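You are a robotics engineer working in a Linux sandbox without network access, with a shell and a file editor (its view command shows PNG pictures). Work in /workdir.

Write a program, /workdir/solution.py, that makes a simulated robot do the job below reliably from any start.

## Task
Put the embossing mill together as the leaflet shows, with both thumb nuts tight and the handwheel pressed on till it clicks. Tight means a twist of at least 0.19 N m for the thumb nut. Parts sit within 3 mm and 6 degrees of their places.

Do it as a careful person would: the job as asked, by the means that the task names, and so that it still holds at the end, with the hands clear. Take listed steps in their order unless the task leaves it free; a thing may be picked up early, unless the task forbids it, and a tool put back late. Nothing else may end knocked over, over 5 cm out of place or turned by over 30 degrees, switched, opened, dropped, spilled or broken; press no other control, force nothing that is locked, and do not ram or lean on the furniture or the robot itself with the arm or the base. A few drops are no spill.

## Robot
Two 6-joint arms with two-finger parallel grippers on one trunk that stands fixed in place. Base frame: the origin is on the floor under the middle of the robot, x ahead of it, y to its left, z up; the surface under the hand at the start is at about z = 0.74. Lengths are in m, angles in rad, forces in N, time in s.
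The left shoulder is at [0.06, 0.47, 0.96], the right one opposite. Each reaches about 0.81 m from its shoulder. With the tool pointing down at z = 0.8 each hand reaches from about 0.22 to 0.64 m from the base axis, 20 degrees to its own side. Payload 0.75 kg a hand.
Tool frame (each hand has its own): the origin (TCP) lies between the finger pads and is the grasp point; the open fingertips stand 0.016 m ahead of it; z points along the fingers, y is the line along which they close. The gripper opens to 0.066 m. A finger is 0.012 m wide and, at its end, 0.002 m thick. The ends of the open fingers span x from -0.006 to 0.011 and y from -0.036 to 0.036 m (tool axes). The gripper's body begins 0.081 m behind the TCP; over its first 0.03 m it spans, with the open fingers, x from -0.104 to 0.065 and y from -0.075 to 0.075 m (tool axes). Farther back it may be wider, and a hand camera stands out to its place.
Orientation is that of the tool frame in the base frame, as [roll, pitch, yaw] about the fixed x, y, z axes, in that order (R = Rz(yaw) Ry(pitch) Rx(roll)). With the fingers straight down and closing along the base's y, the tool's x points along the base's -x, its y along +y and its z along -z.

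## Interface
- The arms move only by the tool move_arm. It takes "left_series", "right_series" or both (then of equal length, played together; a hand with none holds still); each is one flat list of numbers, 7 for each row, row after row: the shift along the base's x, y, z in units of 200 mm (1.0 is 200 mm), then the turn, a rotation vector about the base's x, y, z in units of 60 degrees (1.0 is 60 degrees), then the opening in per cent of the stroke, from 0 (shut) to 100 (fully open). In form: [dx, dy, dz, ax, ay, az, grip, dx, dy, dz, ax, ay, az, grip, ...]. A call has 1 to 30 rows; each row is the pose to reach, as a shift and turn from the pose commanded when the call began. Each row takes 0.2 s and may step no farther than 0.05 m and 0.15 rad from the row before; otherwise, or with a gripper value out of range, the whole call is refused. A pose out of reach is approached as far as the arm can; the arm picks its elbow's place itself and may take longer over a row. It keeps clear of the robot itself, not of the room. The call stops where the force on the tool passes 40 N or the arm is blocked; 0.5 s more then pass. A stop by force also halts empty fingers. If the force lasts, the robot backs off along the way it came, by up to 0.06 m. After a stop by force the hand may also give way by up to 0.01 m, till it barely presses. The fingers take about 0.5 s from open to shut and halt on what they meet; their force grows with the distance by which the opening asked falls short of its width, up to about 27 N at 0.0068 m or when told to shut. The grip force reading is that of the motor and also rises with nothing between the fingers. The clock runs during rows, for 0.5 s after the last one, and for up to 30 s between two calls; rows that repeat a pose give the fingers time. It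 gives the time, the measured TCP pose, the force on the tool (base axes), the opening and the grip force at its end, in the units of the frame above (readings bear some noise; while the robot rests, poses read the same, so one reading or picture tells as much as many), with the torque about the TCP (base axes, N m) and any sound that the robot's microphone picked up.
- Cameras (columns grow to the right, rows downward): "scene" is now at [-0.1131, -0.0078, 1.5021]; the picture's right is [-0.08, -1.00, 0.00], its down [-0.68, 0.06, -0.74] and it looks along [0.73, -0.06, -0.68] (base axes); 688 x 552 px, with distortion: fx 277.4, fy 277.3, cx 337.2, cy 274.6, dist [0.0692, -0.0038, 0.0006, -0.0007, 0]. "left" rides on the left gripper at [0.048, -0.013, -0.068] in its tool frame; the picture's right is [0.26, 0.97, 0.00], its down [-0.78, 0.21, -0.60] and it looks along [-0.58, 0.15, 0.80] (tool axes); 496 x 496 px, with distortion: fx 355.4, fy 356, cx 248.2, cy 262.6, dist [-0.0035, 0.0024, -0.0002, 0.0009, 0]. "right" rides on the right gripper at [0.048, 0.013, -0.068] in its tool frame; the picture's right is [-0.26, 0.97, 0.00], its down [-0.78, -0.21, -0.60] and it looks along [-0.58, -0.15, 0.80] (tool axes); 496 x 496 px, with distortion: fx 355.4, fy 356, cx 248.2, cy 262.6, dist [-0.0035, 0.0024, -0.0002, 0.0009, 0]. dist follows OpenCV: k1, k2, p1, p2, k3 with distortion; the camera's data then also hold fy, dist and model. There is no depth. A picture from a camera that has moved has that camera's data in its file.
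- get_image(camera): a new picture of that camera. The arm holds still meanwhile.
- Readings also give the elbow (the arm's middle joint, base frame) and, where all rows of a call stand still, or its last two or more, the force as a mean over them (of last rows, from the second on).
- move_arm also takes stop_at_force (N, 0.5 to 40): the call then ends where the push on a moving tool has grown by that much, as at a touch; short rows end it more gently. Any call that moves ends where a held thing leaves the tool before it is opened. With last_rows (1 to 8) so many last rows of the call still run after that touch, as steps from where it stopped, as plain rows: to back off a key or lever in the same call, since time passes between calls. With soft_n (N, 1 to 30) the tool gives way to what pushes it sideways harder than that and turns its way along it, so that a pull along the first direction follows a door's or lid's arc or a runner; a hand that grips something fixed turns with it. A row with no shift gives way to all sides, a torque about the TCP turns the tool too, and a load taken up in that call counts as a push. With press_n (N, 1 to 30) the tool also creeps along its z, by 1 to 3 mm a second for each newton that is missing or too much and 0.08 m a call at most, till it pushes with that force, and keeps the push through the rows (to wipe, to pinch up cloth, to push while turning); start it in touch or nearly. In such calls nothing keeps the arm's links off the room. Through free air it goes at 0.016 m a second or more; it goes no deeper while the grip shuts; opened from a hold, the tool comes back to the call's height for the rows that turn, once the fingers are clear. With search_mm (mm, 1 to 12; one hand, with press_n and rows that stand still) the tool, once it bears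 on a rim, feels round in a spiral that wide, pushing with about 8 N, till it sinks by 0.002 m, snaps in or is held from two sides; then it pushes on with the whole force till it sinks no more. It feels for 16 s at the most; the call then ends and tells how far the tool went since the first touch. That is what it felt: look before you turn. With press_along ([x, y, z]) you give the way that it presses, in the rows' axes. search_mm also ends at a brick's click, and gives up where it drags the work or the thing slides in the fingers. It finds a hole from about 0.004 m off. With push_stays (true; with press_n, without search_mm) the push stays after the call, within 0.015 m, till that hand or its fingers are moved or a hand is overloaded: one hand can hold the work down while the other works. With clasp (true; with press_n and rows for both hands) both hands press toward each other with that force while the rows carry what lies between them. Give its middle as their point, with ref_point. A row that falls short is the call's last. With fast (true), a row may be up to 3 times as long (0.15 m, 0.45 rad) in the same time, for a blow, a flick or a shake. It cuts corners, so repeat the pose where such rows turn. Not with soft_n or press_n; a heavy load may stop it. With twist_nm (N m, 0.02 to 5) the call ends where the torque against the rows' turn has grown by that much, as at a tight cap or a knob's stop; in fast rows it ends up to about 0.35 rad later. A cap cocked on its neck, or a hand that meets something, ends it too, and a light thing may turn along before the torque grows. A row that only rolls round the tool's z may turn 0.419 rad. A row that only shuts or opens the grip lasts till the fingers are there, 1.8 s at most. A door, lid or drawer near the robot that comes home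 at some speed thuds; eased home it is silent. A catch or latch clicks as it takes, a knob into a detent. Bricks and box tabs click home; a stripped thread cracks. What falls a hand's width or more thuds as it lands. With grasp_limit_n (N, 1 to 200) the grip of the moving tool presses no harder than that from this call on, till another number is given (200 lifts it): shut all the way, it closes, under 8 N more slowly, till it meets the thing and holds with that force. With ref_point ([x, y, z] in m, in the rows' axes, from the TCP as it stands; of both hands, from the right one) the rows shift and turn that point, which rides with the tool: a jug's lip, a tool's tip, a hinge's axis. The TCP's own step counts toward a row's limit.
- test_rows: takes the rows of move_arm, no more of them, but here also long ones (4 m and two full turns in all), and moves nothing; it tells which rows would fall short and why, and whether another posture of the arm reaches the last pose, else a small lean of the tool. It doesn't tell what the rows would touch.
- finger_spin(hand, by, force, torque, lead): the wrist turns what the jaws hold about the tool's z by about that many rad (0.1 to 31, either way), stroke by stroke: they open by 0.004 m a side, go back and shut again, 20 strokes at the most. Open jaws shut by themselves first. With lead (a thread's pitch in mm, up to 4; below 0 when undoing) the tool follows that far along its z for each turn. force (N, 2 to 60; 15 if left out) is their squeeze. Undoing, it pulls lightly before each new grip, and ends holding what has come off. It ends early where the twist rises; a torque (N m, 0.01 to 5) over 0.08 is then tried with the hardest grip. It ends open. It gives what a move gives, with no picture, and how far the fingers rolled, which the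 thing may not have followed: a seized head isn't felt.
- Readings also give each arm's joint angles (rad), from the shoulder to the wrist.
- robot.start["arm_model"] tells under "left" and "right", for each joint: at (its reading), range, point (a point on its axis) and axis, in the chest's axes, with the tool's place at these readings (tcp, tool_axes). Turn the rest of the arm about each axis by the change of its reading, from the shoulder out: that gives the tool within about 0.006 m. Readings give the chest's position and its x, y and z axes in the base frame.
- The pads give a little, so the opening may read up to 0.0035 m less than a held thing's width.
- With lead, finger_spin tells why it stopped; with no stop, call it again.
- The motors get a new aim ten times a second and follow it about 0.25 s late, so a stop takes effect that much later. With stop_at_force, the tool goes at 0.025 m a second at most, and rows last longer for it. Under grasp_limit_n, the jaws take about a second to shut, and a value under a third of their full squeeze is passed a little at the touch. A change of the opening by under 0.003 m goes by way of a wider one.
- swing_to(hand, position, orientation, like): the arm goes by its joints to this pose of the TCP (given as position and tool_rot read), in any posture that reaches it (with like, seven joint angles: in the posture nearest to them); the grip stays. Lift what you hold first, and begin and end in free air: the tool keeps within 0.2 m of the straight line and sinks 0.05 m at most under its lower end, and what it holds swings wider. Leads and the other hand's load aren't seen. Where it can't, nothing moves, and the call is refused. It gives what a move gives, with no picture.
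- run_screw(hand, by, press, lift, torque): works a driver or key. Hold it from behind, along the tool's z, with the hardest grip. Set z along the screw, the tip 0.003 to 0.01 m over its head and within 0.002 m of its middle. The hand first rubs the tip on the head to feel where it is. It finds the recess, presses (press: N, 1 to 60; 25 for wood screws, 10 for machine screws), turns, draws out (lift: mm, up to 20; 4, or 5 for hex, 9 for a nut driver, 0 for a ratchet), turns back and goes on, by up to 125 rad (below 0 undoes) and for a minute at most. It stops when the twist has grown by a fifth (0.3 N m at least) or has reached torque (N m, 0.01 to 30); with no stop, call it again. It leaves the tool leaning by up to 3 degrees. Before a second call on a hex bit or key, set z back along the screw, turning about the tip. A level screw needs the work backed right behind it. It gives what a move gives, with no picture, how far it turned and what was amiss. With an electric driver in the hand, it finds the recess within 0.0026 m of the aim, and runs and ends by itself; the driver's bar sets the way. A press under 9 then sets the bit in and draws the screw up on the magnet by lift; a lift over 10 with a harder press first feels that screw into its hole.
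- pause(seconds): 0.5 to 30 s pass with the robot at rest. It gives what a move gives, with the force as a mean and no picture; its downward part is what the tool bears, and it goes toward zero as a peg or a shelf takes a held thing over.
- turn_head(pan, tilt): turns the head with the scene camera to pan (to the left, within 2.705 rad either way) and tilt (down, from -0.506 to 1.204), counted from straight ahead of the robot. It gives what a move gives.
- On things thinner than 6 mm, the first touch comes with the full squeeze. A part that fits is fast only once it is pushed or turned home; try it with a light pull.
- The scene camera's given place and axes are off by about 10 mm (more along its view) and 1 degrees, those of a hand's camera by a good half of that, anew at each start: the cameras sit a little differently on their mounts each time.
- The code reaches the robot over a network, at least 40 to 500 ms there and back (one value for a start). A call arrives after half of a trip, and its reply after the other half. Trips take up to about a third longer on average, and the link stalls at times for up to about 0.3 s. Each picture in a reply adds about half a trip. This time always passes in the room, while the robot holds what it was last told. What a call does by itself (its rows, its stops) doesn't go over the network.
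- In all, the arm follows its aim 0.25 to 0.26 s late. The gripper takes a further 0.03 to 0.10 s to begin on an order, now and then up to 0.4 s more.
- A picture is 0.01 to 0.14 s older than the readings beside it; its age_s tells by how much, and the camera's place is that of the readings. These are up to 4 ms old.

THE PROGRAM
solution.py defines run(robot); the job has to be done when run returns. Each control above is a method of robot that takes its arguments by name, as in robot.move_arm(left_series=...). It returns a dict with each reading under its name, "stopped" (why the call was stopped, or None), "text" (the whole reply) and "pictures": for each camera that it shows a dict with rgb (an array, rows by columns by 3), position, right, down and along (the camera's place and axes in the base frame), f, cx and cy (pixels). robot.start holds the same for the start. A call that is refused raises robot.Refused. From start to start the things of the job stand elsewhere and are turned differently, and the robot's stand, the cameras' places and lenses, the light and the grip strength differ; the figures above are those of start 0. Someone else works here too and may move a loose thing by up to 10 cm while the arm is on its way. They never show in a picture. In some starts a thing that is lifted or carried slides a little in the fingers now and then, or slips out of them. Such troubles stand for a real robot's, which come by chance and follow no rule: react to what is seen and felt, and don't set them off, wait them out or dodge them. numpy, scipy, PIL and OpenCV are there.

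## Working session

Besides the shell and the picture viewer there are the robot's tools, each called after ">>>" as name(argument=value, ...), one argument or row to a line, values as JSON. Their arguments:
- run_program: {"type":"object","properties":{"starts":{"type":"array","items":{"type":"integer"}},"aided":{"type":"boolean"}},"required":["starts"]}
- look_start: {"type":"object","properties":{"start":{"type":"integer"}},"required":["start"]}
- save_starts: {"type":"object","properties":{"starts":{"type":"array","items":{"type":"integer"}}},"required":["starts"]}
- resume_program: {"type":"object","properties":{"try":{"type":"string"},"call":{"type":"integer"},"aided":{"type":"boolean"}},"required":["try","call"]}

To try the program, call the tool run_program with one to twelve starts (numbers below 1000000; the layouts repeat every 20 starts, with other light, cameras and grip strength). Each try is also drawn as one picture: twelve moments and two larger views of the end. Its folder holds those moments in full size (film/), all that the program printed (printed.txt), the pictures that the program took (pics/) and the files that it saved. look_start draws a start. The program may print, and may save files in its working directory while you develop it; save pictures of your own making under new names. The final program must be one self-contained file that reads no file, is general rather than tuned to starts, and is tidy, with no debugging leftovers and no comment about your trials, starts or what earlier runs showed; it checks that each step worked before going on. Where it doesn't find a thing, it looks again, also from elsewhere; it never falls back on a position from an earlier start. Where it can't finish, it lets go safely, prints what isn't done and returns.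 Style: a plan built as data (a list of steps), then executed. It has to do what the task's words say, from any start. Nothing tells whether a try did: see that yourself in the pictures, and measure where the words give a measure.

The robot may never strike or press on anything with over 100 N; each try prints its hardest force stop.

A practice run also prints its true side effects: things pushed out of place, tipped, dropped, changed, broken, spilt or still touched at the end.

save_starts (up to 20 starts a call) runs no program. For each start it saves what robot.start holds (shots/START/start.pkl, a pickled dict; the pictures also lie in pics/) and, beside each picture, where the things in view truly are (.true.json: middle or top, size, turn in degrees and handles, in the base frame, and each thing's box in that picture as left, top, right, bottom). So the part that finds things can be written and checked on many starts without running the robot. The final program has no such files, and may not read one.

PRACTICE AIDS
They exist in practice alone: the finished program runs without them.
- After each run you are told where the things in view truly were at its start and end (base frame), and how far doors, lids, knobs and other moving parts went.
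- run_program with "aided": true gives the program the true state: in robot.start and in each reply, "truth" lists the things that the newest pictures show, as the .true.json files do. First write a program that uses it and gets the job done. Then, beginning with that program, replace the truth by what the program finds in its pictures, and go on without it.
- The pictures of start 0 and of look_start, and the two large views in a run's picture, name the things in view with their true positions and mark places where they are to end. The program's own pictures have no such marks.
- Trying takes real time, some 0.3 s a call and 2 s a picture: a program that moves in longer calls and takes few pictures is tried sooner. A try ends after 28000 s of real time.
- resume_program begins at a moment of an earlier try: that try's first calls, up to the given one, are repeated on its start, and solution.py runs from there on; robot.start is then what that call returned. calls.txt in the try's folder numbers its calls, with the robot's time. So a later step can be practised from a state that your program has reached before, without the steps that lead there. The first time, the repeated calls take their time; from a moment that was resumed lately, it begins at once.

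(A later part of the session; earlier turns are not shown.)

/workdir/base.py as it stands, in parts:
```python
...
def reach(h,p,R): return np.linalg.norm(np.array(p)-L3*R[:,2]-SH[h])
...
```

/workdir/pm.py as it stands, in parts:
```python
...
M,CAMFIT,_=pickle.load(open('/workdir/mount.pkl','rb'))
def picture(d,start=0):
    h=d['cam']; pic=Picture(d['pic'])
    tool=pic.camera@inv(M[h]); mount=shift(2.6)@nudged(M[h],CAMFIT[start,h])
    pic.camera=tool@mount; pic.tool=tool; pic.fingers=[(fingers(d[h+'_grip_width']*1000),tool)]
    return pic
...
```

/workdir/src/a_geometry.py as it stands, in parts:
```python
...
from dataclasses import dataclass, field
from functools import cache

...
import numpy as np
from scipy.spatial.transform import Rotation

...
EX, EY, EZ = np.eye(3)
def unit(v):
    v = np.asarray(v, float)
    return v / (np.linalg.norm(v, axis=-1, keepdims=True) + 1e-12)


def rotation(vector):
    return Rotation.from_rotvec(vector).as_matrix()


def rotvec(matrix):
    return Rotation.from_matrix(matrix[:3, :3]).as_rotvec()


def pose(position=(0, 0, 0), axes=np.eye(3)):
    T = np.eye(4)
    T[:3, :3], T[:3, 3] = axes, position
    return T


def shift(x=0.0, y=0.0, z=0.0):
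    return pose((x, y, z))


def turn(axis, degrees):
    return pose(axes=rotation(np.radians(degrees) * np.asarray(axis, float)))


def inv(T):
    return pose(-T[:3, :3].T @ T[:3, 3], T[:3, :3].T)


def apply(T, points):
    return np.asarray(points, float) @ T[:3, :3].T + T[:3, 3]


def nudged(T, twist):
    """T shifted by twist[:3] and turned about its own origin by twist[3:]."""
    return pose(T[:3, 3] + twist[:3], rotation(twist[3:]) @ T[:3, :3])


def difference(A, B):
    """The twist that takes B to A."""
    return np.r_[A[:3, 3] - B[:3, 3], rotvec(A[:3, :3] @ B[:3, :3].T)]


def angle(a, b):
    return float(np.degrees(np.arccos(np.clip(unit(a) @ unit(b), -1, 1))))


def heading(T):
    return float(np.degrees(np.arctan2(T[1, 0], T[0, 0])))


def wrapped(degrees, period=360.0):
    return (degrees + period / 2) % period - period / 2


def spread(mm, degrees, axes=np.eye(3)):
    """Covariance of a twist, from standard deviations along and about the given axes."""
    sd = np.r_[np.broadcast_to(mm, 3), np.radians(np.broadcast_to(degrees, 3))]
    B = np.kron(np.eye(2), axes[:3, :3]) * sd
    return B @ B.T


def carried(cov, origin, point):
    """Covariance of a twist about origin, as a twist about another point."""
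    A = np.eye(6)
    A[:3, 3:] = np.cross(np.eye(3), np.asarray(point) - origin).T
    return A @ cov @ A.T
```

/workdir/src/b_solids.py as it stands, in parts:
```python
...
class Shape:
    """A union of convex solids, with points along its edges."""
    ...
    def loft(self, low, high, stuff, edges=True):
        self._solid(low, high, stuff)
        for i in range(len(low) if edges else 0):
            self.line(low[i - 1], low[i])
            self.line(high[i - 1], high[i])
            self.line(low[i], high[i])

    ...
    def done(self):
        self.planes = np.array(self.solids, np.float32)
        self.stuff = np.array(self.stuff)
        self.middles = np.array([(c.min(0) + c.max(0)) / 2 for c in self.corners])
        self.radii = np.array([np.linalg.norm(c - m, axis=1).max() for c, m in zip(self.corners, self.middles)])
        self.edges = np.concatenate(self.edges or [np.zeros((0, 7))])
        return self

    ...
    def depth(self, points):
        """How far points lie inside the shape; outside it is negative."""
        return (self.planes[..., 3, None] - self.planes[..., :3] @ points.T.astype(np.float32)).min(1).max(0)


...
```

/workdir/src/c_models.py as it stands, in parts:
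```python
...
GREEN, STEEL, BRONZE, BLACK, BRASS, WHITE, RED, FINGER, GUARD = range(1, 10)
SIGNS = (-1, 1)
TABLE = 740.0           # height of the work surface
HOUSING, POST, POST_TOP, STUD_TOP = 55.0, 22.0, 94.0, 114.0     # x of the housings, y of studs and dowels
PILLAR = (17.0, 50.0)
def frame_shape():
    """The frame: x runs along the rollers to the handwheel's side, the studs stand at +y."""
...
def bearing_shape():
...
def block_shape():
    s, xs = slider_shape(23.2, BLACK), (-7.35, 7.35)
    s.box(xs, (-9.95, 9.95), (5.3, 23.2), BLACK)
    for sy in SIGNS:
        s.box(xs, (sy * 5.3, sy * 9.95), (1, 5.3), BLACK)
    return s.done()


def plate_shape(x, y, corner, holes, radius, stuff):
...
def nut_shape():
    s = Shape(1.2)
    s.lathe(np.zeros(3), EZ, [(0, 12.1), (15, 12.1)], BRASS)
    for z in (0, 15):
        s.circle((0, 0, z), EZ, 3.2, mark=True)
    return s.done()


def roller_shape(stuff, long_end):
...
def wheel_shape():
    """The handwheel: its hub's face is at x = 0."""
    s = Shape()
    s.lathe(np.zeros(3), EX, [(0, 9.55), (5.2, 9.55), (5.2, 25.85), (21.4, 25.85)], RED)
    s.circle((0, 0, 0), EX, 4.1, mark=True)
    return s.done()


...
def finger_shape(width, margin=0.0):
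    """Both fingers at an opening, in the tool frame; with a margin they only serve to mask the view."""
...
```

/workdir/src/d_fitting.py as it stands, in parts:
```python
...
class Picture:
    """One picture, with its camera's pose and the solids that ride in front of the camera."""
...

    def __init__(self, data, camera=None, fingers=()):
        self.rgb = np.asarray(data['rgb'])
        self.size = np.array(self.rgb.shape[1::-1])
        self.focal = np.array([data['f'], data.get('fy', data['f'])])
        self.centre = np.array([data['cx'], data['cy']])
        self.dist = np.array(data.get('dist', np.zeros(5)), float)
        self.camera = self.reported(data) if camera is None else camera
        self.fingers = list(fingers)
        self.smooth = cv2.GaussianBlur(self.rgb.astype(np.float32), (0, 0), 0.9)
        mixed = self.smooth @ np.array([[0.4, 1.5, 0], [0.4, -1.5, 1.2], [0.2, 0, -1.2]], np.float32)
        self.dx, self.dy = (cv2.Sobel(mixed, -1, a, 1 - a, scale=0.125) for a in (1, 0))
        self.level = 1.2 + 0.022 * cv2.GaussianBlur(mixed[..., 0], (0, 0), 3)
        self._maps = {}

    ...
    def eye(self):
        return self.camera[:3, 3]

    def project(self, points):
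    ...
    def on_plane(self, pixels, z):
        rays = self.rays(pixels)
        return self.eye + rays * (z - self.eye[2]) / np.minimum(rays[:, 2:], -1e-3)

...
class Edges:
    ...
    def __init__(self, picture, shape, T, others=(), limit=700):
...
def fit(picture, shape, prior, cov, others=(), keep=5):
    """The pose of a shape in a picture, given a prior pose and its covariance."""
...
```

View /workdir/pics/m.png

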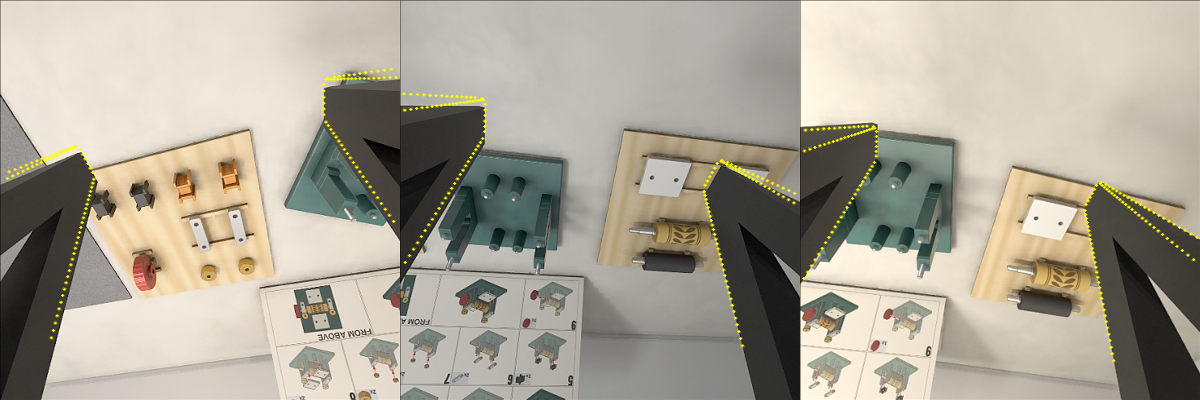

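```bash
cd /workdir; cat >> src/c_models.py <<'EOF'


@cache
def hand_shape(width):
    """The whole hand, for keeping it clear of things."""
    s, fingers = Shape(4.0), finger_shape(width)
    for corners in fingers.corners:
        s.loft(corners[:4], corners[4:], GUARD)
    s.box((-26, 26), (-75, 75), (-112, -81), GUARD)
    s.box((-60, 30), (-40, 40), (-200, -108), GUARD)
    s.box((-104, -56), (-23, 23), (-140, -86), GUARD)
    s.box((26, 65), (-25, 25), (-90, -65), GUARD)
    return s.done()


@dataclass(eq=False)
class Kind:
    """A kind of part.  Its origin is at the middle of its foot, or on its axis."""
    name: str
    shape: Shape
    stuff: int
    twins: list                 # turns that leave the part looking and working the same
    rests: list                 # the ways in which it can lie on a level surface
    grips: list = ()            # (tool pose in the part's frame, opening when shut on it, cost)
    axis: np.ndarray = None     # the axis of a round part
    holes: np.ndarray = None    # the line from one hole of a plate to the other

    def __post_init__(self):
        self.corners = np.concatenate(self.shape.corners)
        self.body = [c for c, stuff in zip(self.shape.corners, self.shape.stuff) if stuff == self.stuff]
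        body = np.concatenate(self.body)
        self.middle = (body.min(0) + body.max(0)) / 2

    def foot(self, T):
        return apply(T, self.corners)[:, 2].min()

    def nearest(self, T, wanted):
        """Of the poses that mean the same as T, the one that is turned most like wanted."""
        best = max((T @ twin for twin in self.twins), key=lambda U: np.trace(U[:3, :3].T @ wanted[:3, :3]))
        if self.axis is not None:
            best = best @ turn(self.axis, np.degrees(rotvec(inv(best) @ wanted) @ self.axis))
        return best


def grip(point, closing, lean=0.0, depth=0.0):
    """The tool coming from above, with a point of the part between the fingertips, depth behind their ends."""
    down = pose(axes=np.array([np.cross(closing, -EZ), closing, -EZ]).T)
    return shift(*point) @ down @ turn(EY, lean) @ shift(-3.4, 0, depth - 16)


def about(point, axis, degrees):
    return shift(*point) @ turn(axis, degrees) @ shift(*-np.array(point))


SAME = np.eye(4)
HALF_TURN = [SAME, turn(EZ, 180)]
SPINS = range(0, 360, 10)
ON_ANY_FACE = [SAME, turn(EX, 90), turn(EY, 90), turn(EX, 180)]
LEANS = (0, -10, 10, -20, 20, -30, 30)


def slider_grips(z):
    return [(grip((0, y, z), EX, lean), 20.2, abs(lean) / 10 + (y > 0)) for y in (-11.3, 11.3) for lean in LEANS]


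def roller_grips():
    return [(grip((x, 0, 0), side * EY, lean, 7), 30.5, abs(lean) / 15 + abs(x) / 15)
            for x in (0, -14, 14) for side in SIGNS for lean in LEANS]


FRAME = Kind('mill frame', frame_shape(), GREEN, [SAME], [SAME])
RUBBER_ROLLER = Kind('rubber roller', roller_shape(BLACK, False), BLACK,
                     [turn(EX, a) @ half for a in SPINS for half in HALF_TURN], [SAME], roller_grips(), axis=EX)
BRASS_ROLLER = Kind('brass roller', roller_shape(BRASS, True), BRASS,
                    [turn(EX, a) for a in SPINS], [SAME], roller_grips(), axis=EX)
BEARING = Kind('bronze bearing', bearing_shape(), BRONZE, HALF_TURN, ON_ANY_FACE, slider_grips(18))
BLOCK = Kind('pressure block', block_shape(), BLACK, HALF_TURN, ON_ANY_FACE, slider_grips(16))
BAR = Kind('clamp bar', plate_shape(7.9, 32, 2, [(0, -POST), (0, POST)], 3.25, STEEL), STEEL, HALF_TURN, [SAME],
           [(grip((0, 0, 2.5), EX, lean), 15.5, abs(lean) / 10) for lean in LEANS], holes=2 * POST * EY)
NUT = Kind('thumb nut', nut_shape(), BRASS, [turn(EZ, a) for a in SPINS], [SAME],
           [(grip((0, 3.4, 4.5), EX, lean), 24.0, abs(lean) / 10) for lean in (0, -10, 10, -20, 20, -30, 30, -40, 40)],
           axis=EZ)
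FEED_TABLE = Kind('feed table', plate_shape(29, 28, 1.6, [(-PILLAR[0], 0), (PILLAR[0], 0)], 3.1, WHITE), WHITE,
                  HALF_TURN, [SAME], [(grip((0, y, 2.5), EX, lean), 57.7, abs(lean) / 10 + abs(y) / 10)
                                      for y in (0, -7, 7, -14, 14) for lean in LEANS], holes=2 * PILLAR[0] * EX)
WHEEL = Kind('handwheel', wheel_shape(), RED, [turn(EX, a) for a in SPINS], [SAME, turn(EY, 90), turn(EY, -90)],
             [(grip((13.3, 0, 0), side * EY, lean, 7), 50.3, abs(lean) / 15) for side in SIGNS for lean in LEANS],
             axis=EX)
EOF
cat > src/e_finding.py <<'EOF'
# ---------------------------------------------------------------- finding things by colour

def silhouette(picture, solids, T):
    mask = np.zeros(picture.size[::-1], np.uint8)
    for corners in solids:
        pixels = picture.project(apply(T, corners))
        cv2.fillConvexPoly(mask, cv2.convexHull(np.round(pixels).astype(np.int32)), 1)
    return mask


def materials(picture):
    """The likely stuff at each pixel, and its brightness against the table's."""
    level = np.log((picture.smooth + 6) / (picture.white + 6))
    warm, yellow, light = level[..., 0] - level[..., 1], level[..., 1] - level[..., 2], level[..., 1]
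    stuff = np.select([(warm < -0.13) & (np.abs(yellow) < 0.15) & (light < -0.2),
                       (warm > 0.42) & (yellow < 0.55 * warm),
                       (warm > 0.29) & (yellow > 0.38) & (warm > 0.48 * yellow),
                       (yellow > 0.44) & (warm > 0.1),
                       (np.abs(warm) < 0.15) & (np.abs(yellow) < 0.2) & (light < -0.75),
                       (np.abs(warm) < 0.1) & (np.abs(yellow) < 0.14)],
                      [GREEN, RED, BRONZE, BRASS, BLACK, WHITE], 0)
    for shape, T in picture.fingers:
        stuff[cv2.dilate(silhouette(picture, shape.corners, T), np.ones((5, 5))) > 0] = GUARD
    return stuff, light


def on_bench(point):
    return 190 < point[0] < 790 and abs(point[1]) < 560


def blob_guesses(picture, kind, stuff):
    """For each patch of the kind's colour, the lying poses whose outlines cover it best."""
    mask = cv2.morphologyEx((stuff == kind.stuff).astype(np.uint8), cv2.MORPH_CLOSE, np.ones((3, 3)))
    mask = cv2.morphologyEx(mask, cv2.MORPH_OPEN, np.ones((3, 3)))
    count, labels, stats, centres = cv2.connectedComponentsWithStats(mask)
    free = (stuff != GUARD).astype(np.uint8)

    def laid(axes, pixel):
        T = pose(axes=axes)
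        height = apply(T, kind.middle)[2] - kind.foot(T)
        rise = -0.25 * height if kind is FRAME else 7
        return pose(picture.on_plane(pixel, TABLE + height + rise)[0] - axes @ kind.middle, axes)

    for label in range(1, count):
        blob, centre, area = (labels == label).astype(np.uint8), centres[label], stats[label, cv2.CC_STAT_AREA]
        T = laid(np.eye(3), centre)
        if area < 40 or not on_bench(T[:3, 3]) or not 0.3 < area / (silhouette(picture, kind.body, T).sum() + 1) < 2.2:
            continue
        rated = []
        for rest in kind.rests:
            tried = []
            for yaw in range(0, 360, 12):
                axes = (turn(EZ, yaw) @ rest)[:3, :3]
                if any(np.trace(kind.nearest(pose(axes=axes), U)[:3, :3].T @ U[:3, :3]) > 2.999 for U in tried):
                    continue
                tried.append(pose(axes=axes))
                drawn = cv2.moments(silhouette(picture, kind.body, laid(axes, centre)) & free, True)
                if drawn['m00']:
                    T = laid(axes, 2 * centre - np.array([drawn['m10'], drawn['m01']]) / drawn['m00'])
                    drawn = silhouette(picture, kind.body, T) & free
                    overlap = cv2.countNonZero(drawn & blob) / cv2.countNonZero(drawn | blob)
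                    rated.append((overlap + 0.03 * (rest is SAME), T))
        guesses = []
        for overlap, T in sorted(rated, key=lambda r: -r[0]):
            apart = [np.linalg.norm(rotvec(inv(kind.nearest(T, U)) @ U)) for U in guesses]
            if overlap > 0.45 and min(apart, default=1) > 0.35 and len(guesses) < 1 + len(kind.rests):
                guesses.append(T)
        yield guesses


def hole_guesses(picture, kind, stuff, light):
    """Poses of a plate, from pairs of dark spots in a grey surface that lie as far apart as its holes."""
    size = 2 * int(5.5 * picture.focal[0] / (picture.eye[2] - TABLE)) + 1
    spots = cv2.morphologyEx(light.astype(np.float32), cv2.MORPH_BLACKHAT,
                             cv2.getStructuringElement(cv2.MORPH_ELLIPSE, (size, size)))
    _, _, stats, centres = cv2.connectedComponentsWithStats((spots > 0.33).astype(np.uint8))
    grey = cv2.blur((stuff == WHITE).astype(np.float32), (size, size))
    holes = [picture.on_plane(c, TABLE + 18)[0] for c, (_, _, w, h, area) in zip(centres, stats)
             if max(w, h) < 1.3 * size and area > 0.03 * size ** 2 and grey[int(c[1]), int(c[0])] > 0.4]
    for a, b in combinations([hole for hole in holes if on_bench(hole)], 2):
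        between = picture.project(a + np.linspace(0.25, 0.75, 7)[:, None] * (b - a)).astype(int)
        if (abs(np.linalg.norm(b - a) / np.linalg.norm(kind.holes) - 1) < 0.12
                and (stuff[between[:, 1], between[:, 0]] == WHITE).mean() > 0.6):
            yaw = np.degrees(np.arctan2(*(b - a)[1::-1]) - np.arctan2(*kind.holes[1::-1]))
            yield [shift(*(a + b) / 2 - 8 * EZ) @ turn(EZ, yaw)]


def find(picture, kind, tilt=0.8, others=()):
    """All things of a kind that lie in view; tilt is how well the camera's own tilt is known."""
    stuff, light = materials(picture)
    groups = blob_guesses(picture, kind, stuff) if kind.holes is None else hole_guesses(picture, kind, stuff, light)
    found = []
    for guesses in groups:
        fits = []
        for T in guesses:
            middle = apply(T, kind.middle)
            slide = np.r_[(middle - picture.eye) / (middle[2] - picture.eye[2]), 0, 0, 0]
            cov = spread(3 + tilt, (tilt, tilt, 6)) + np.outer(slide, slide) * (6 + 2 * tilt) ** 2
            fits.append(fit(picture, kind.shape, T, carried(cov, middle, T[:3, 3]), others))
        best = max(fits, key=lambda f: f.score, default=None)
        if best and best.score > 0.4 and abs(kind.foot(best.pose) - TABLE - 7) < 22 + 5 * tilt:
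            found.append(best)
    return sorted(found, key=lambda f: -f.score)


EOF
sed -i 's/^from functools import cache/from functools import cache\nfrom itertools import combinations/; s/^from scipy.spatial.transform/from scipy.optimize import least_squares\nfrom scipy.spatial.transform/' src/a_geometry.py
python3 - <<'EOF'
import re
p='/workdir/src/d_fitting.py'; s=open(p).read()
s=s.replace("def __init__(self, data, camera=None, fingers=()):","def __init__(self, data, camera=None, fingers=(), white=None):").replace("self.fingers = list(fingers)","self.fingers, self.white = list(fingers), white")
open(p,'w').write(s)
p='/workdir/src/c_models.py'; s=open(p).read(); open(p,'w').write(s+'\n\n')
EOF
cat > t.py <<'EOF'
from pm import *
K=[FRAME,RUBBER_ROLLER,BRASS_ROLLER,BEARING,BLOCK,BAR,NUT,FEED_TABLE,WHEEL]
col={(s,h):(im,st) for s,h,im,st in pickle.load(open('col.pkl','rb'))}
for s in map(int,sys.argv[1:]):
    st=pickle.load(open(f'shots/{s}/start.pkl','rb'))
    th=json.load(open(f'shots/{s}/pics/000_scene.true.json'))['things']
    for h in('left','right'):
        pic=Picture(st['pictures'][h]); tool=pic.camera@inv(M[h]); T=tool
        for i in range(4):
            f=fit(pic,finger_shape(66.),T,carried(spread(7,.3),pic.eye,T[:3,3]),keep=8); T=f.pose
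            if f.score>.65: break
        pic.camera=tool@inv(f.pose)@pic.camera; pic.fingers=[(finger_shape(66.,.8),tool)]
        im,sf=col[s,h]; pic.white=np.median(im[sf==10],0)
        out=f'{s}{h[0]} {i} {f.score:.2f}:'; t=time.time()
        for k in K:
            for g in find(pic,k,3):
                c=apply(g.pose,k.middle); c2=min((np.array(x['centre'])*1000 for x in th if x['name']==k.name),key=lambda x:np.linalg.norm(x-c))
                out+=f" {k.name.split()[0][:5]} {g.score:.2f} {np.linalg.norm((c-c2)[:2]):.0f}"+(' TILT' if angle(g.pose[:3,2],EZ)>20 and k.axis is None else '')+(' %.0f'%wrapped(heading(g.pose)-th[0]['yaw']) if k is FRAME else '')+','
        print(out,'%.1fs'%(time.time()-t))
EOF
python3 t.py 0 1 2 4 6 9 18
```

```text
0l 0 0.75: rubbe 0.48 12, brass 0.51 12, feed 0.69 6, feed 0.59 22, 1.8s
0r 0 0.79: bronz 0.63 17, press 0.58 16, press 0.55 16, clamp 0.76 17, thumb 0.67 16, handw 0.76 11, 4.5s
1l 0 0.77: mill 0.63 11 2, rubbe 0.53 24, brass 0.51 19, feed 0.69 15, feed 0.63 7, 2.8s
1r 0 0.78: mill 0.45 14 91, bronz 0.60 18, bronz 0.53 19, press 0.53 22, press 0.52 19, clamp 0.78 18, clamp 0.67 18, thumb 0.69 17, thumb 0.65 17, handw 0.72 23, 7.2s
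2l 0 0.78: mill 0.68 10 -2, rubbe 0.58 21, brass 0.52 26, feed 0.62 32, feed 0.61 49, 1.9s
2r 0 0.79: bronz 0.65 10, bronz 0.52 9, press 0.62 11, press 0.57 11, clamp 0.77 8, thumb 0.72 7, thumb 0.70 8, handw 0.74 10, 4.7s
4l 0 0.71: rubbe 0.57 36, thumb 0.41 494, feed 0.66 26, 1.5s
4r 1 0.82: bronz 0.68 5, bronz 0.56 4, press 0.57 4, press 0.51 3, clamp 0.81 5, clamp 0.69 5, thumb 0.78 3, thumb 0.76 5, handw 0.74 7, 5.0s
6l 0 0.77: mill 0.67 18 -3, rubbe 0.64 32, brass 0.55 23, feed 0.76 25, 1.7s
6r 0 0.84: bronz 0.58 9, bronz 0.58 10, press 0.62 11, press 0.58 12, clamp 0.73 10, thumb 0.71 16, handw 0.70 17, 4.4s
9l 1 0.79: mill 0.64 30 7, rubbe 0.69 57, brass 0.53 57, feed 0.68 37, 1.9s
9r 0 0.77: bronz 0.66 5, bronz 0.63 7, press 0.64 7, press 0.60 10, clamp 0.67 9, thumb 0.71 5, handw 0.76 12, 4.1s
18l 0 0.81: rubbe 0.61 18, brass 0.52 17, press 0.52 350, 1.9s
18r 0 0.80: mill 0.59 21 -2, bronz 0.58 31 TILT, bronz 0.48 31, clamp 0.74 27, clamp 0.66 30, thumb 0.71 45, thumb 0.70 44, handw 0.75 36, 3.8s
```

```bash
cd /workdir; python3 - <<'EOF'
p='/workdir/src/e_finding.py'; s=open(p).read()
s=s.replace("""    stuff = np.select([(warm < -0.13)""","""    around = cv2.morphologyEx(light.astype(np.float32), cv2.MORPH_CLOSE, np.ones((61, 61)))
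    dark = (light < -0.8) | (light < np.minimum(around - 0.4, -0.4))
    stuff = np.select([(warm < -0.13)""").replace("(np.abs(yellow) < 0.2) & (light < -0.75),","(np.abs(yellow) < 0.2) & dark,")
open(p,'w').write(s)
EOF
cat > src/f_arm.py <<'EOF'
# ---------------------------------------------------------------- the arms

SHOULDERS = {'left': np.array([60.0, 470.0, 960.0]), 'right': np.array([60.0, -470.0, 960.0])}
UPPER_ARM, FOREARM, HAND = np.array([59.6, 0.0, 300.0]), 300.0, 199.8
LOWER = np.array([-2.9, -1.7, 0.5, -2.2, 0.3, -2.97])       # the joint ranges that are used
UPPER = np.array([2.9, 1.18, 3.0, 2.2, 2.13, 2.97])
MOUNTS = {'left': pose((47.7, -12.4, -68.2), rotation((-0.5439, -0.4185, 1.264))),
          'right': pose((47.6, 12.7, -67.1), rotation((-0.4483, -0.5822, 1.7591)))}
DOWN = turn(EY, 180)
STROKE = 66.0
SKY = TABLE + 140       # above this height the hands travel freely


class Trouble(Exception):
    """Something did not go as meant, and the step has to be tried anew."""


def about_y(a):
    return np.array([[np.cos(a), 0, np.sin(a)], [0, 1, 0], [-np.sin(a), 0, np.cos(a)]])


def about_z(a):
    return np.array([[np.cos(a), -np.sin(a), 0], [np.sin(a), np.cos(a), 0], [0, 0, 1]])


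def forward(side, q):
    upper = about_z(q[0]) @ about_y(q[1])
    fore = upper @ about_y(q[2])
    axes = fore @ about_z(q[3]) @ about_y(q[4]) @ about_z(q[5])
    return pose(SHOULDERS[side] + upper @ UPPER_ARM + FOREARM * fore[:, 2] + HAND * axes[:, 2], axes)


def inverse(side, T):
    wrist = T[:3, 3] - HAND * T[:3, 2] - SHOULDERS[side]
    upper, crook = np.linalg.norm(UPPER_ARM), np.arctan2(UPPER_ARM[0], UPPER_ARM[2])
    bend = np.arccos(np.clip((wrist @ wrist - upper ** 2 - FOREARM ** 2) / (2 * upper * FOREARM), -1, 1))
    pan = np.arctan2(wrist[1], wrist[0])
    lift = (np.arctan2(np.hypot(*wrist[:2]), wrist[2])
            - np.arctan2(FOREARM * np.sin(bend), upper + FOREARM * np.cos(bend)))
    M = (about_z(pan) @ about_y(lift + bend)).T @ T[:3, :3]
    return np.array([pan, lift - crook, bend + crook, np.arctan2(M[1, 2], M[0, 2]),
                     np.arccos(np.clip(M[2, 2], -1, 1)), np.arctan2(M[2, 1], -M[2, 0])])


def jacobian(side, q):
    T = forward(side, q)
    return np.array([difference(forward(side, q + 1e-5 * e), T) for e in np.eye(6)]).T * 1e5


class Arm:
    """One arm.  Joint angles are as read; the true ones differ by the offsets.

    A joint comes to rest sag beyond its command, and trails it by up to its friction band.
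    """

    BAND = np.array([2, 14, 4.5, 2.5, 2.5, 3]) * 1e-3

    def __init__(self, robot, side):
        self.robot, self.side = robot, side
        self.offsets, self.mount, self.white = np.zeros(6), MOUNTS[side], None
        self.sag, self.slack = np.array([0, 0.02, 0.01, 0, 0, 0]), np.zeros(6)
        self.opening = STROKE
        self.held, self.hold = None, None       # the thing in the hand, and its pose in the tool frame
        self.read(robot.start)
        self.command, self.adrift = self.joints - self.sag, True

    def read(self, reply):
        sign = -1 if self.side == 'left' else 1
        q = np.array(reply[self.side + '_joint angles'])[[0, 1, 3, 4, 5, 6]] * [sign, 1, 1, sign, 1, sign]
        J = jacobian(self.side, q)[:3]
        miss = np.array(reply[self.side + '_position']) * 1000 - forward(self.side, q)[:3, 3]
        self.joints = q + J.T @ np.linalg.solve(J @ J.T + 1e4 * np.eye(3), miss)
        self.width = reply[self.side + '_grip_width'] * 1000
        self.reply = reply

    def at(self, q):
        return forward(self.side, q + self.offsets)

    @property
    def tool(self):
        return self.at(self.joints)

    def solve(self, T):
        return inverse(self.side, T) - self.offsets

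    def strain(self, T):
        """What a pose costs: nothing in mid range, and infinitely much out of reach."""
        q = self.solve(T)
        margin = np.minimum(q - LOWER, UPPER - q)
        if margin.min() < 0 or q[2] + self.offsets[2] < LOWER[2]:
            return np.inf
        return float((np.maximum(0, 1 - margin / [0.3, 0.2, 0.45, 1.5, 0.5, 0.4]) ** 2).sum() * 4)

    def picture(self):
        data = self.robot.get_image(camera=self.side)['pictures'][self.side]
        fingers = [(finger_shape(round(self.width, 1), 0.8), self.tool)]
        return Picture(data, self.tool @ self.mount, fingers, self.white)

    # -- moving

    def rows(self, commands):
        start = forward(self.side, self.command)
        twists = [difference(forward(self.side, q), start) for q in commands]
        return [float(v) for t in twists for v in (*t[:3] / 200, *t[3:] / np.radians(60), 100 * self.opening / STROKE)]

    def answered(self, reply, command):
        self.read(reply)
        self.command = command
        if reply['stopped']:
            self.command, self.slack, self.adrift = self.joints - self.sag, np.zeros(6), True
            raise Trouble(f'the {self.side} arm was stopped: {reply["stopped"]}')

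    def send(self, commands):
        for first in range(0, len(commands), 24):
            some = commands[first:first + 24]
            self.answered(self.robot.move_arm(**{self.side + '_series': self.rows(some)}), some[-1])

    def commands(self, path, stride):
        """Commands that lead through the joint path, in steps that make up for sag and friction."""
        q, commands = self.joints, []
        for target in path:
            turned = np.abs(target - q) @ [1, 1, 1, 1, 1, 1]
            between = [self.at(q + t * (target - q)) for t in np.linspace(0, 1, 2 + int(turned / 0.3))]
            steps = np.array([difference(A, B) for A, B in zip(between[1:], between)])
            count = int(np.ceil(len(steps) * max(np.linalg.norm(steps[:, :3], axis=1).max() / stride,
                                                 np.linalg.norm(steps[:, 3:], axis=1).max() / 0.09, 1e-3)))
            for i in range(1, count + 1):
                self.slack = np.clip(self.slack + 14 * (target - q) / count, -0.9 * self.BAND, 0.9 * self.BAND)
                commands.append(q + (target - q) * i / count - self.sag + self.slack)
            q = target
        return commands

    def follow(self, path, stride=28.0, free=True):
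        """Runs through a joint path.  In free air the outcome also corrects the sag."""
        before = path[-2] if len(path) > 1 else self.joints
        commands = self.commands(path, stride)
        self.send(commands + commands[-1:] * (1 + (len(commands) > 4)))
        if free:
            moved, lead = self.joints - before, self.command - self.joints
            self.slack = np.where(np.abs(moved) > 0.003, np.sign(moved) * self.BAND,
                                  np.clip(lead + self.sag, -self.BAND, self.BAND))
            self.sag = self.slack - lead

    def line(self, T, start=None):
        """The joint path of a straight move."""
        start = self.tool if start is None else start
        twist = difference(T, start)
        count = 1 + int(np.linalg.norm(twist[:3]) / 15)
        path = [self.solve(nudged(start, twist * i / count)) for i in range(1, count + 1)]
        if any(q[2] + self.offsets[2] < 0.3 or (q < LOWER - 0.2).any() or (q > UPPER + 0.07).any() for q in path):
            raise Trouble(f'the {self.side} arm cannot reach that far')
        return path

    def move(self, T, stride=20.0, free=True):
        self.follow(self.line(T), stride, free)

    def lowest(self, T):
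        points = [apply(T, np.concatenate(hand_shape(STROKE).corners))]
        if self.held:
            points.append(apply(T @ self.hold, self.held.kind.corners))
        return np.concatenate(points)[:, 2].min()

    def raised(self, T):
        """The pose lifted to travelling height, and drawn toward the shoulder if reach calls for it."""
        T = shift(z=max(0, SKY - self.lowest(T))) @ T
        inward = unit((SHOULDERS[self.side] - T[:3, 3]) * [1, 1, 0])
        for _ in range(30):
            if self.solve(T)[2] + min(self.offsets[2], 0) >= LOWER[2]:
                break
            T = shift(*5 * inward) @ T
        return T

    def travel(self, T):
        """Goes to a pose by way of the free air above the bench."""
        if self.adrift:
            self.anchor()
        self.follow([self.solve(U) for U in (self.raised(self.tool), self.raised(T), T)])

    def anchor(self):
        """Rises into free air and sets the robot's commanded pose outright, so that rows count from a known one."""
        self.follow([self.solve(self.raised(shift(z=10) @ self.tool))], free=False)
        command = self.joints - self.sag
        T = forward(self.side, command)
        self.answered(self.robot.swing_to(hand=self.side, position=(T[:3, 3] / 1000).tolist(),
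                                          orientation=Rotation.from_matrix(T[:3, :3]).as_euler('xyz').tolist()), command)
        self.slack, self.adrift = np.zeros(6), False

    def settle(self, T, tolerance=0.4, loose=EZ, tries=5):
        """Brings the tool to a near pose in small steps; along the loose direction it may be farther off."""
        weight = np.zeros((6, 6))
        weight[:3, :3], weight[3:, 3:] = np.eye(3) - 0.72 * np.outer(loose, loose), 35 * np.eye(3)
        for _ in range(tries):
            miss = weight @ difference(T, self.tool)
            if np.linalg.norm(miss) < tolerance:
                break
            if np.linalg.norm(miss) > 2.5:
                self.move(T, stride=8.0)
                continue
            J = weight @ jacobian(self.side, self.joints + self.offsets)
            step = np.linalg.solve(J.T @ J + np.diag((1800 * self.BAND) ** 2 * 10), J.T @ miss)
            self.follow([self.joints + step * (np.abs(step) > 0.0003)])

    def relax(self):
        """Stops pushing: commands the place where the arm is."""
        self.slack = np.zeros(6)
        count = 2 + int(np.abs(self.joints - self.sag - self.command).max() / 0.02)
        self.send([self.command + t * (self.joints - self.sag - self.command) for t in np.linspace(0, 1, count)[1:]])

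    def open(self, width=STROKE):
        self.opening = min(width, STROKE)
        self.send([self.command])

    def shut(self):
        self.opening = 0.0
        self.send([self.command])


EOF
cat > src/g_planning.py <<'EOF'
# ---------------------------------------------------------------- choosing grips and views

@dataclass(eq=False)
class Thing:
    kind: Kind
    pose: np.ndarray

    @property
    def body(self):
        return self.kind.shape, self.pose

    @property
    def middle(self):
        return apply(self.pose, self.kind.middle)


@dataclass
class Site:
    """Where a part is to be gripped or let go, and what the hand has to keep clear of there."""
    pose: np.ndarray
    things: list
    floor: float = TABLE
    way: np.ndarray = None      # the direction in which the hand comes and goes; by default its own
    play: float = 7.0           # how far the fingers stand off the part on each side
    upright: bool = False       # the tool has to stand in line with the part


@dataclass
class Choice:
    arm: Arm
    grip: np.ndarray
    width: float
    tools: list                 # the tool's pose at each site
    cost: float


def gap(shape, T, things):
    """Roughly the least distance between a shape and the things, up to 10 mm."""
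    least, points = 10.0, apply(T, shape.edges[:, :3])
    for thing in things:
        local = apply(inv(thing.pose), points)
        corners = thing.kind.corners
        local = local[((local > corners.min(0) - 10) & (local < corners.max(0) + 10)).all(1)]
        if len(local):
            rim = apply(inv(T) @ thing.pose, thing.kind.shape.edges[::2, :3])
            least = min(least, -thing.kind.shape.depth(local).max(), -shape.depth(rim).max())
    return least


def withdrawn(tool, site, distance):
    return shift(*distance * (-tool[:3, 2] if site.way is None else site.way)) @ tool


def crowding(tool, width, site):
    """What it costs that the open hand comes near things on its way in and out."""
    hand = hand_shape(round(min(width + 2 * site.play, STROKE)))
    least = 3 + apply(tool, np.concatenate(hand.corners))[:, 2].min() - site.floor
    least = least if least > 3.5 else -1
    for distance in (0, 12, 30, 55):
        if least > 0.5:
            least = min(least, gap(hand, withdrawn(tool, site, distance), site.things))
    return max(0.0, 8 - least) ** 2 / 10 if least > 0.5 else np.inf


def choose(arms, kind, sites, grips=None):
    """The arm and grip that serve best at all the sites, or None."""
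    options = []
    for arm in arms:
        for hold, width, cost in grips or kind.grips:
            ranked = []
            for site in sites:
                tools = [T for T in (site.pose @ twin @ hold for twin in kind.twins)
                         if T[2, 2] < (-0.995 if site.upright else -0.6)]
                costs = [arm.strain(T) + 0.5 * arm.strain(withdrawn(T, site, 25)) + 6 * (1 + T[2, 2])
                         + (abs(arm.solve(T)[5]) if site.upright else 0) for T in tools]
                ranked.append(sorted((r for r in zip(costs, tools) if r[0] < np.inf), key=lambda r: r[0]))
            if all(ranked):
                options.append((cost + sum(r[0][0] for r in ranked), cost, arm, hold, width, ranked))
    best = None
    for bound, cost, arm, hold, width, ranked in sorted(options, key=lambda option: option[0]):
        if best and bound >= best.cost:
            break
        tools = []
        for site, candidates in zip(sites, ranked):
            least, tool = np.inf, None
            for strain, T in candidates if cost < np.inf else ():
                if strain < least and (total := strain + crowding(T, width, site)) < least:
                    least, tool = total, T
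            cost += least
            tools.append(tool)
        if cost < (best.cost if best else np.inf):
            best = Choice(arm, hold, width, tools, cost)
    return best


def view(arm, point, distance, roll=0.0, lean=0.0):
    """A pose from which the hand's camera sees a point above the fingertips, rolled and leaning about as wished."""
    sight = unit(np.array([12.0, 0, 16]) - arm.mount[:3, 3])
    bearing = np.degrees(np.arctan2(*(point - SHOULDERS[arm.side])[1::-1]))
    rated = []
    for r in range(-150, 151, 15):
        for tilt in range(-10, 51, 10):
            T = turn(EZ, bearing) @ turn(EY, -tilt) @ turn(EZ, r) @ DOWN
            T[:3, 3] = point - apply(T, arm.mount[:3, 3] + distance * sight)
            if arm.lowest(T) > SKY - 5 and T[0, 3] > 240:
                rated.append((arm.strain(T) + abs(r - roll) / 30 + abs(tilt - lean) / 10, T))
    cost, T = min(rated, key=lambda r: r[0], default=(np.inf, None))
    return T if cost < np.inf else None


EOF
cat > t.py <<'EOF'
from dev import *
class R: start=pickle.load(open('shots/0/start.pkl','rb'))
arms=[Arm(R,'left'),Arm(R,'right')]
for a in arms: print(a.tool[:3,3],a.solve(a.tool)-a.joints)
def planar(x,y,z,yaw): return shift(x,y,z)@turn(EZ,yaw)
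def desc(c,kind):
    if not c: return 'NONE'
    i=[k for k,g in enumerate(kind.grips) if g[0] is c.grip]
    return f'{c.arm.side[0]} g{i} cost {c.cost:.1f} '+' '.join('lean %.0f elbow %.2f roll %.0f;'%(angle(T[:3,2],-EZ),c.arm.solve(T)[2],np.degrees(c.arm.solve(T)[5])) for T in c.tools)
for F in [planar(*map(float,a.split(',')[:2]),740,float(a.split(',')[2])) for a in sys.argv[1:]]:
    y=171
    loose=[Thing(RUBBER_ROLLER,planar(676,y,764,-90)),Thing(BEARING,planar(495,-225,748,-90)),Thing(BEARING,planar(495,-282,748,-90)),Thing(BRASS_ROLLER,planar(606,y,764,-90)),
     Thing(BLOCK,planar(495,-340,748,-90)),Thing(BLOCK,planar(495,-397,748,-90)),Thing(BAR,planar(580,-230,754,-90)),Thing(BAR,planar(580,-285,754,-90)),Thing(NUT,planar(665,-232,748,0)),Thing(NUT,planar(665,-294,748,0)),
     Thing(FEED_TABLE,planar(509,y-55,754,-90)),Thing(FEED_TABLE,planar(509,y+55,754,-90)),Thing(WHEEL,planar(619,-370,774,-90))]
    seats=[shift(0,0,38),shift(-55,0,43),shift(55,0,43),shift(0,0,70),shift(-55,0,70),shift(55,0,70),shift(-55,0,94),shift(55,0,94),shift(-55,22,102),shift(55,22,102),shift(0,50,46),shift(0,-50,46),shift(66,0,70)]
    built=[Thing(FRAME,F)]
    for th,seat in zip(list(loose),seats):
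        loose.remove(th); t=time.time(); k=th.kind
        a=Site(th.pose,loose+built,748,play=6); b=Site(F@seat,built,way=F[:3,0] if k is WHEEL else EZ,play=3,upright=k is NUT)
        c=choose(arms,k,[a,b]); print('%-15s'%k.name,desc(c,k),'%.1fs'%(time.time()-t))
        if not c: print('    pick',desc(choose(arms,k,[a]),k),'| place',desc(choose(arms,k,[b]),k))
        built.append(Thing(k,F@seat))
EOF
python3 t.py 328,-25,-65
```

```text
[341.43  86.46 993.79] [ 0.  0. -0.  0.  0.  0.]
[ 472.56 -329.11  990.8 ] [ 0.  0.  0. -0. -0. -0.]
rubber roller   NONE 0.5s
    pick NONE | place r g[0] cost 0.5 lean 10 elbow 1.44 roll -49;
bronze bearing  r g[0] cost 0.5 lean 0 elbow 1.32 roll 29; lean 0 elbow 1.11 roll -140; 0.1s
bronze bearing  r g[0] cost 0.5 lean 0 elbow 1.47 roll 23; lean 0 elbow 1.35 roll 28; 0.0s
brass roller    l g[7] cost 1.7 lean 20 elbow 0.96 roll 51; lean 0 elbow 0.89 roll 3; 0.2s
pressure block  r g[0] cost 4.3 lean 0 elbow 1.57 roll 16; lean 0 elbow 1.09 roll -140; 0.1s
pressure block  r g[0] cost 4.3 lean 0 elbow 1.63 roll 9; lean 0 elbow 1.33 roll 28; 0.1s
clamp bar       r g[0] cost 3.1 lean 0 elbow 0.83 roll 25; lean 0 elbow 1.00 roll -141; 0.1s
clamp bar       r g[0] cost 2.2 lean 0 elbow 1.02 roll 19; lean 0 elbow 1.38 roll 28; 0.0s
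thumb nut       NONE 0.1s
    pick r g[3] cost 4.0 lean 20 elbow 0.83 roll 2; | place l g[0] cost 1.3 lean 0 elbow 1.27 roll -4;
thumb nut       NONE 0.1s
    pick r g[3] cost 2.9 lean 20 elbow 1.01 roll 9; | place r g[0] cost 0.7 lean 0 elbow 1.27 roll 27;
feed table      l g[21] cost 1.9 lean 0 elbow 0.99 roll 141; lean 0 elbow 0.86 roll -80; 0.2s
feed table      l g[2] cost 1.4 lean 10 elbow 1.08 roll -25; lean 10 elbow 0.92 roll 81; 0.1s
handwheel       r g[9] cost 0.9 lean 10 elbow 0.97 roll 91; lean 14 elbow 1.40 roll 105; 0.2s
```

```bash
cd /workdir; cat > t2.py <<'EOF'
from dev import *
class R: start=pickle.load(open('shots/0/start.pkl','rb'))
a=Arm(R,'left'); r=Arm(R,'right')
def planar(x,y,z,yaw): return shift(x,y,z)@turn(EZ,yaw)
y=171; P=planar(676,y,764,-90); br=[Thing(BRASS_ROLLER,planar(606,y,764,-90))]
for lean in (0,10,20,30,40):
  out=''
  for spin in (10,15,20,25,30,35,40):
    T=P@turn(EX,spin)@grip((-14,0,0),EY,lean,7); 
    if T[0,2]<0: T=P@turn(EX,-spin)@grip((-14,0,0),EY,lean,7)
    if T[1,2]>0: T=T@shift(3.4,0,9)@turn(EY,-2*lean)@shift(-3.4,0,-9)
    h=hand_shape(40); D=np.linalg.norm(T[:3,3]-HAND*T[:3,2]-SHOULDERS['left'])
    out+=' | %d: D%.0f fl%.1f gap%.1f'%(spin,D,apply(T,np.concatenate(h.corners))[:,2].min()-748,gap(h,T,br))
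  print(lean,out)
F=planar(328,-25,740,-65); T=F@shift(-55,22,102)@NUT.grips[0][0]; print(r.solve(T),r.solve(shift(z=25)@T),np.linalg.norm(T[:3,3]-HAND*T[:3,2]-SHOULDERS['right']))
EOF
python3 t2.py
```

```text
0  | 10: D648 fl5.3 gap10.0 | 15: D632 fl3.6 gap10.0 | 20: D616 fl1.9 gap10.0 | 25: D601 fl0.4 gap8.0 | 30: D587 fl-1.0 gap3.2 | 35: D574 fl-2.3 gap-1.6 | 40: D563 fl-3.4 gap-6.4
10  | 10: D633 fl4.6 gap10.0 | 15: D617 fl2.8 gap10.0 | 20: D601 fl1.2 gap10.0 | 25: D586 fl-0.3 gap6.3 | 30: D572 fl-1.6 gap2.2 | 35: D559 fl-2.9 gap-2.5 | 40: D547 fl-4.0 gap-6.1
20  | 10: D621 fl4.0 gap10.0 | 15: D605 fl2.3 gap10.0 | 20: D590 fl0.7 gap8.4 | 25: D575 fl-0.7 gap4.8 | 30: D561 fl-2.1 gap0.8 | 35: D549 fl-3.3 gap-3.4 | 40: D537 fl-4.4 gap-6.3
30  | 10: D613 fl3.8 gap10.0 | 15: D598 fl2.1 gap10.0 | 20: D584 fl0.5 gap7.4 | 25: D570 fl-1.0 gap4.1 | 30: D557 fl-2.3 gap0.5 | 35: D545 fl-3.5 gap-3.2 | 40: D534 fl-4.6 gap-6.3
40  | 10: D609 fl3.8 gap10.0 | 15: D595 fl2.1 gap9.3 | 20: D583 fl0.5 gap6.7 | 25: D571 fl-1.0 gap3.9 | 30: D559 fl-2.4 gap0.4 | 35: D549 fl-3.6 gap-3.4 | 40: D539 fl-4.6 gap-5.8
[ 1.09  0.9   0.8   0.    1.44 -2.49] [ 1.09  0.88  0.74  0.    1.52 -2.49] 578.5242577532487
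```

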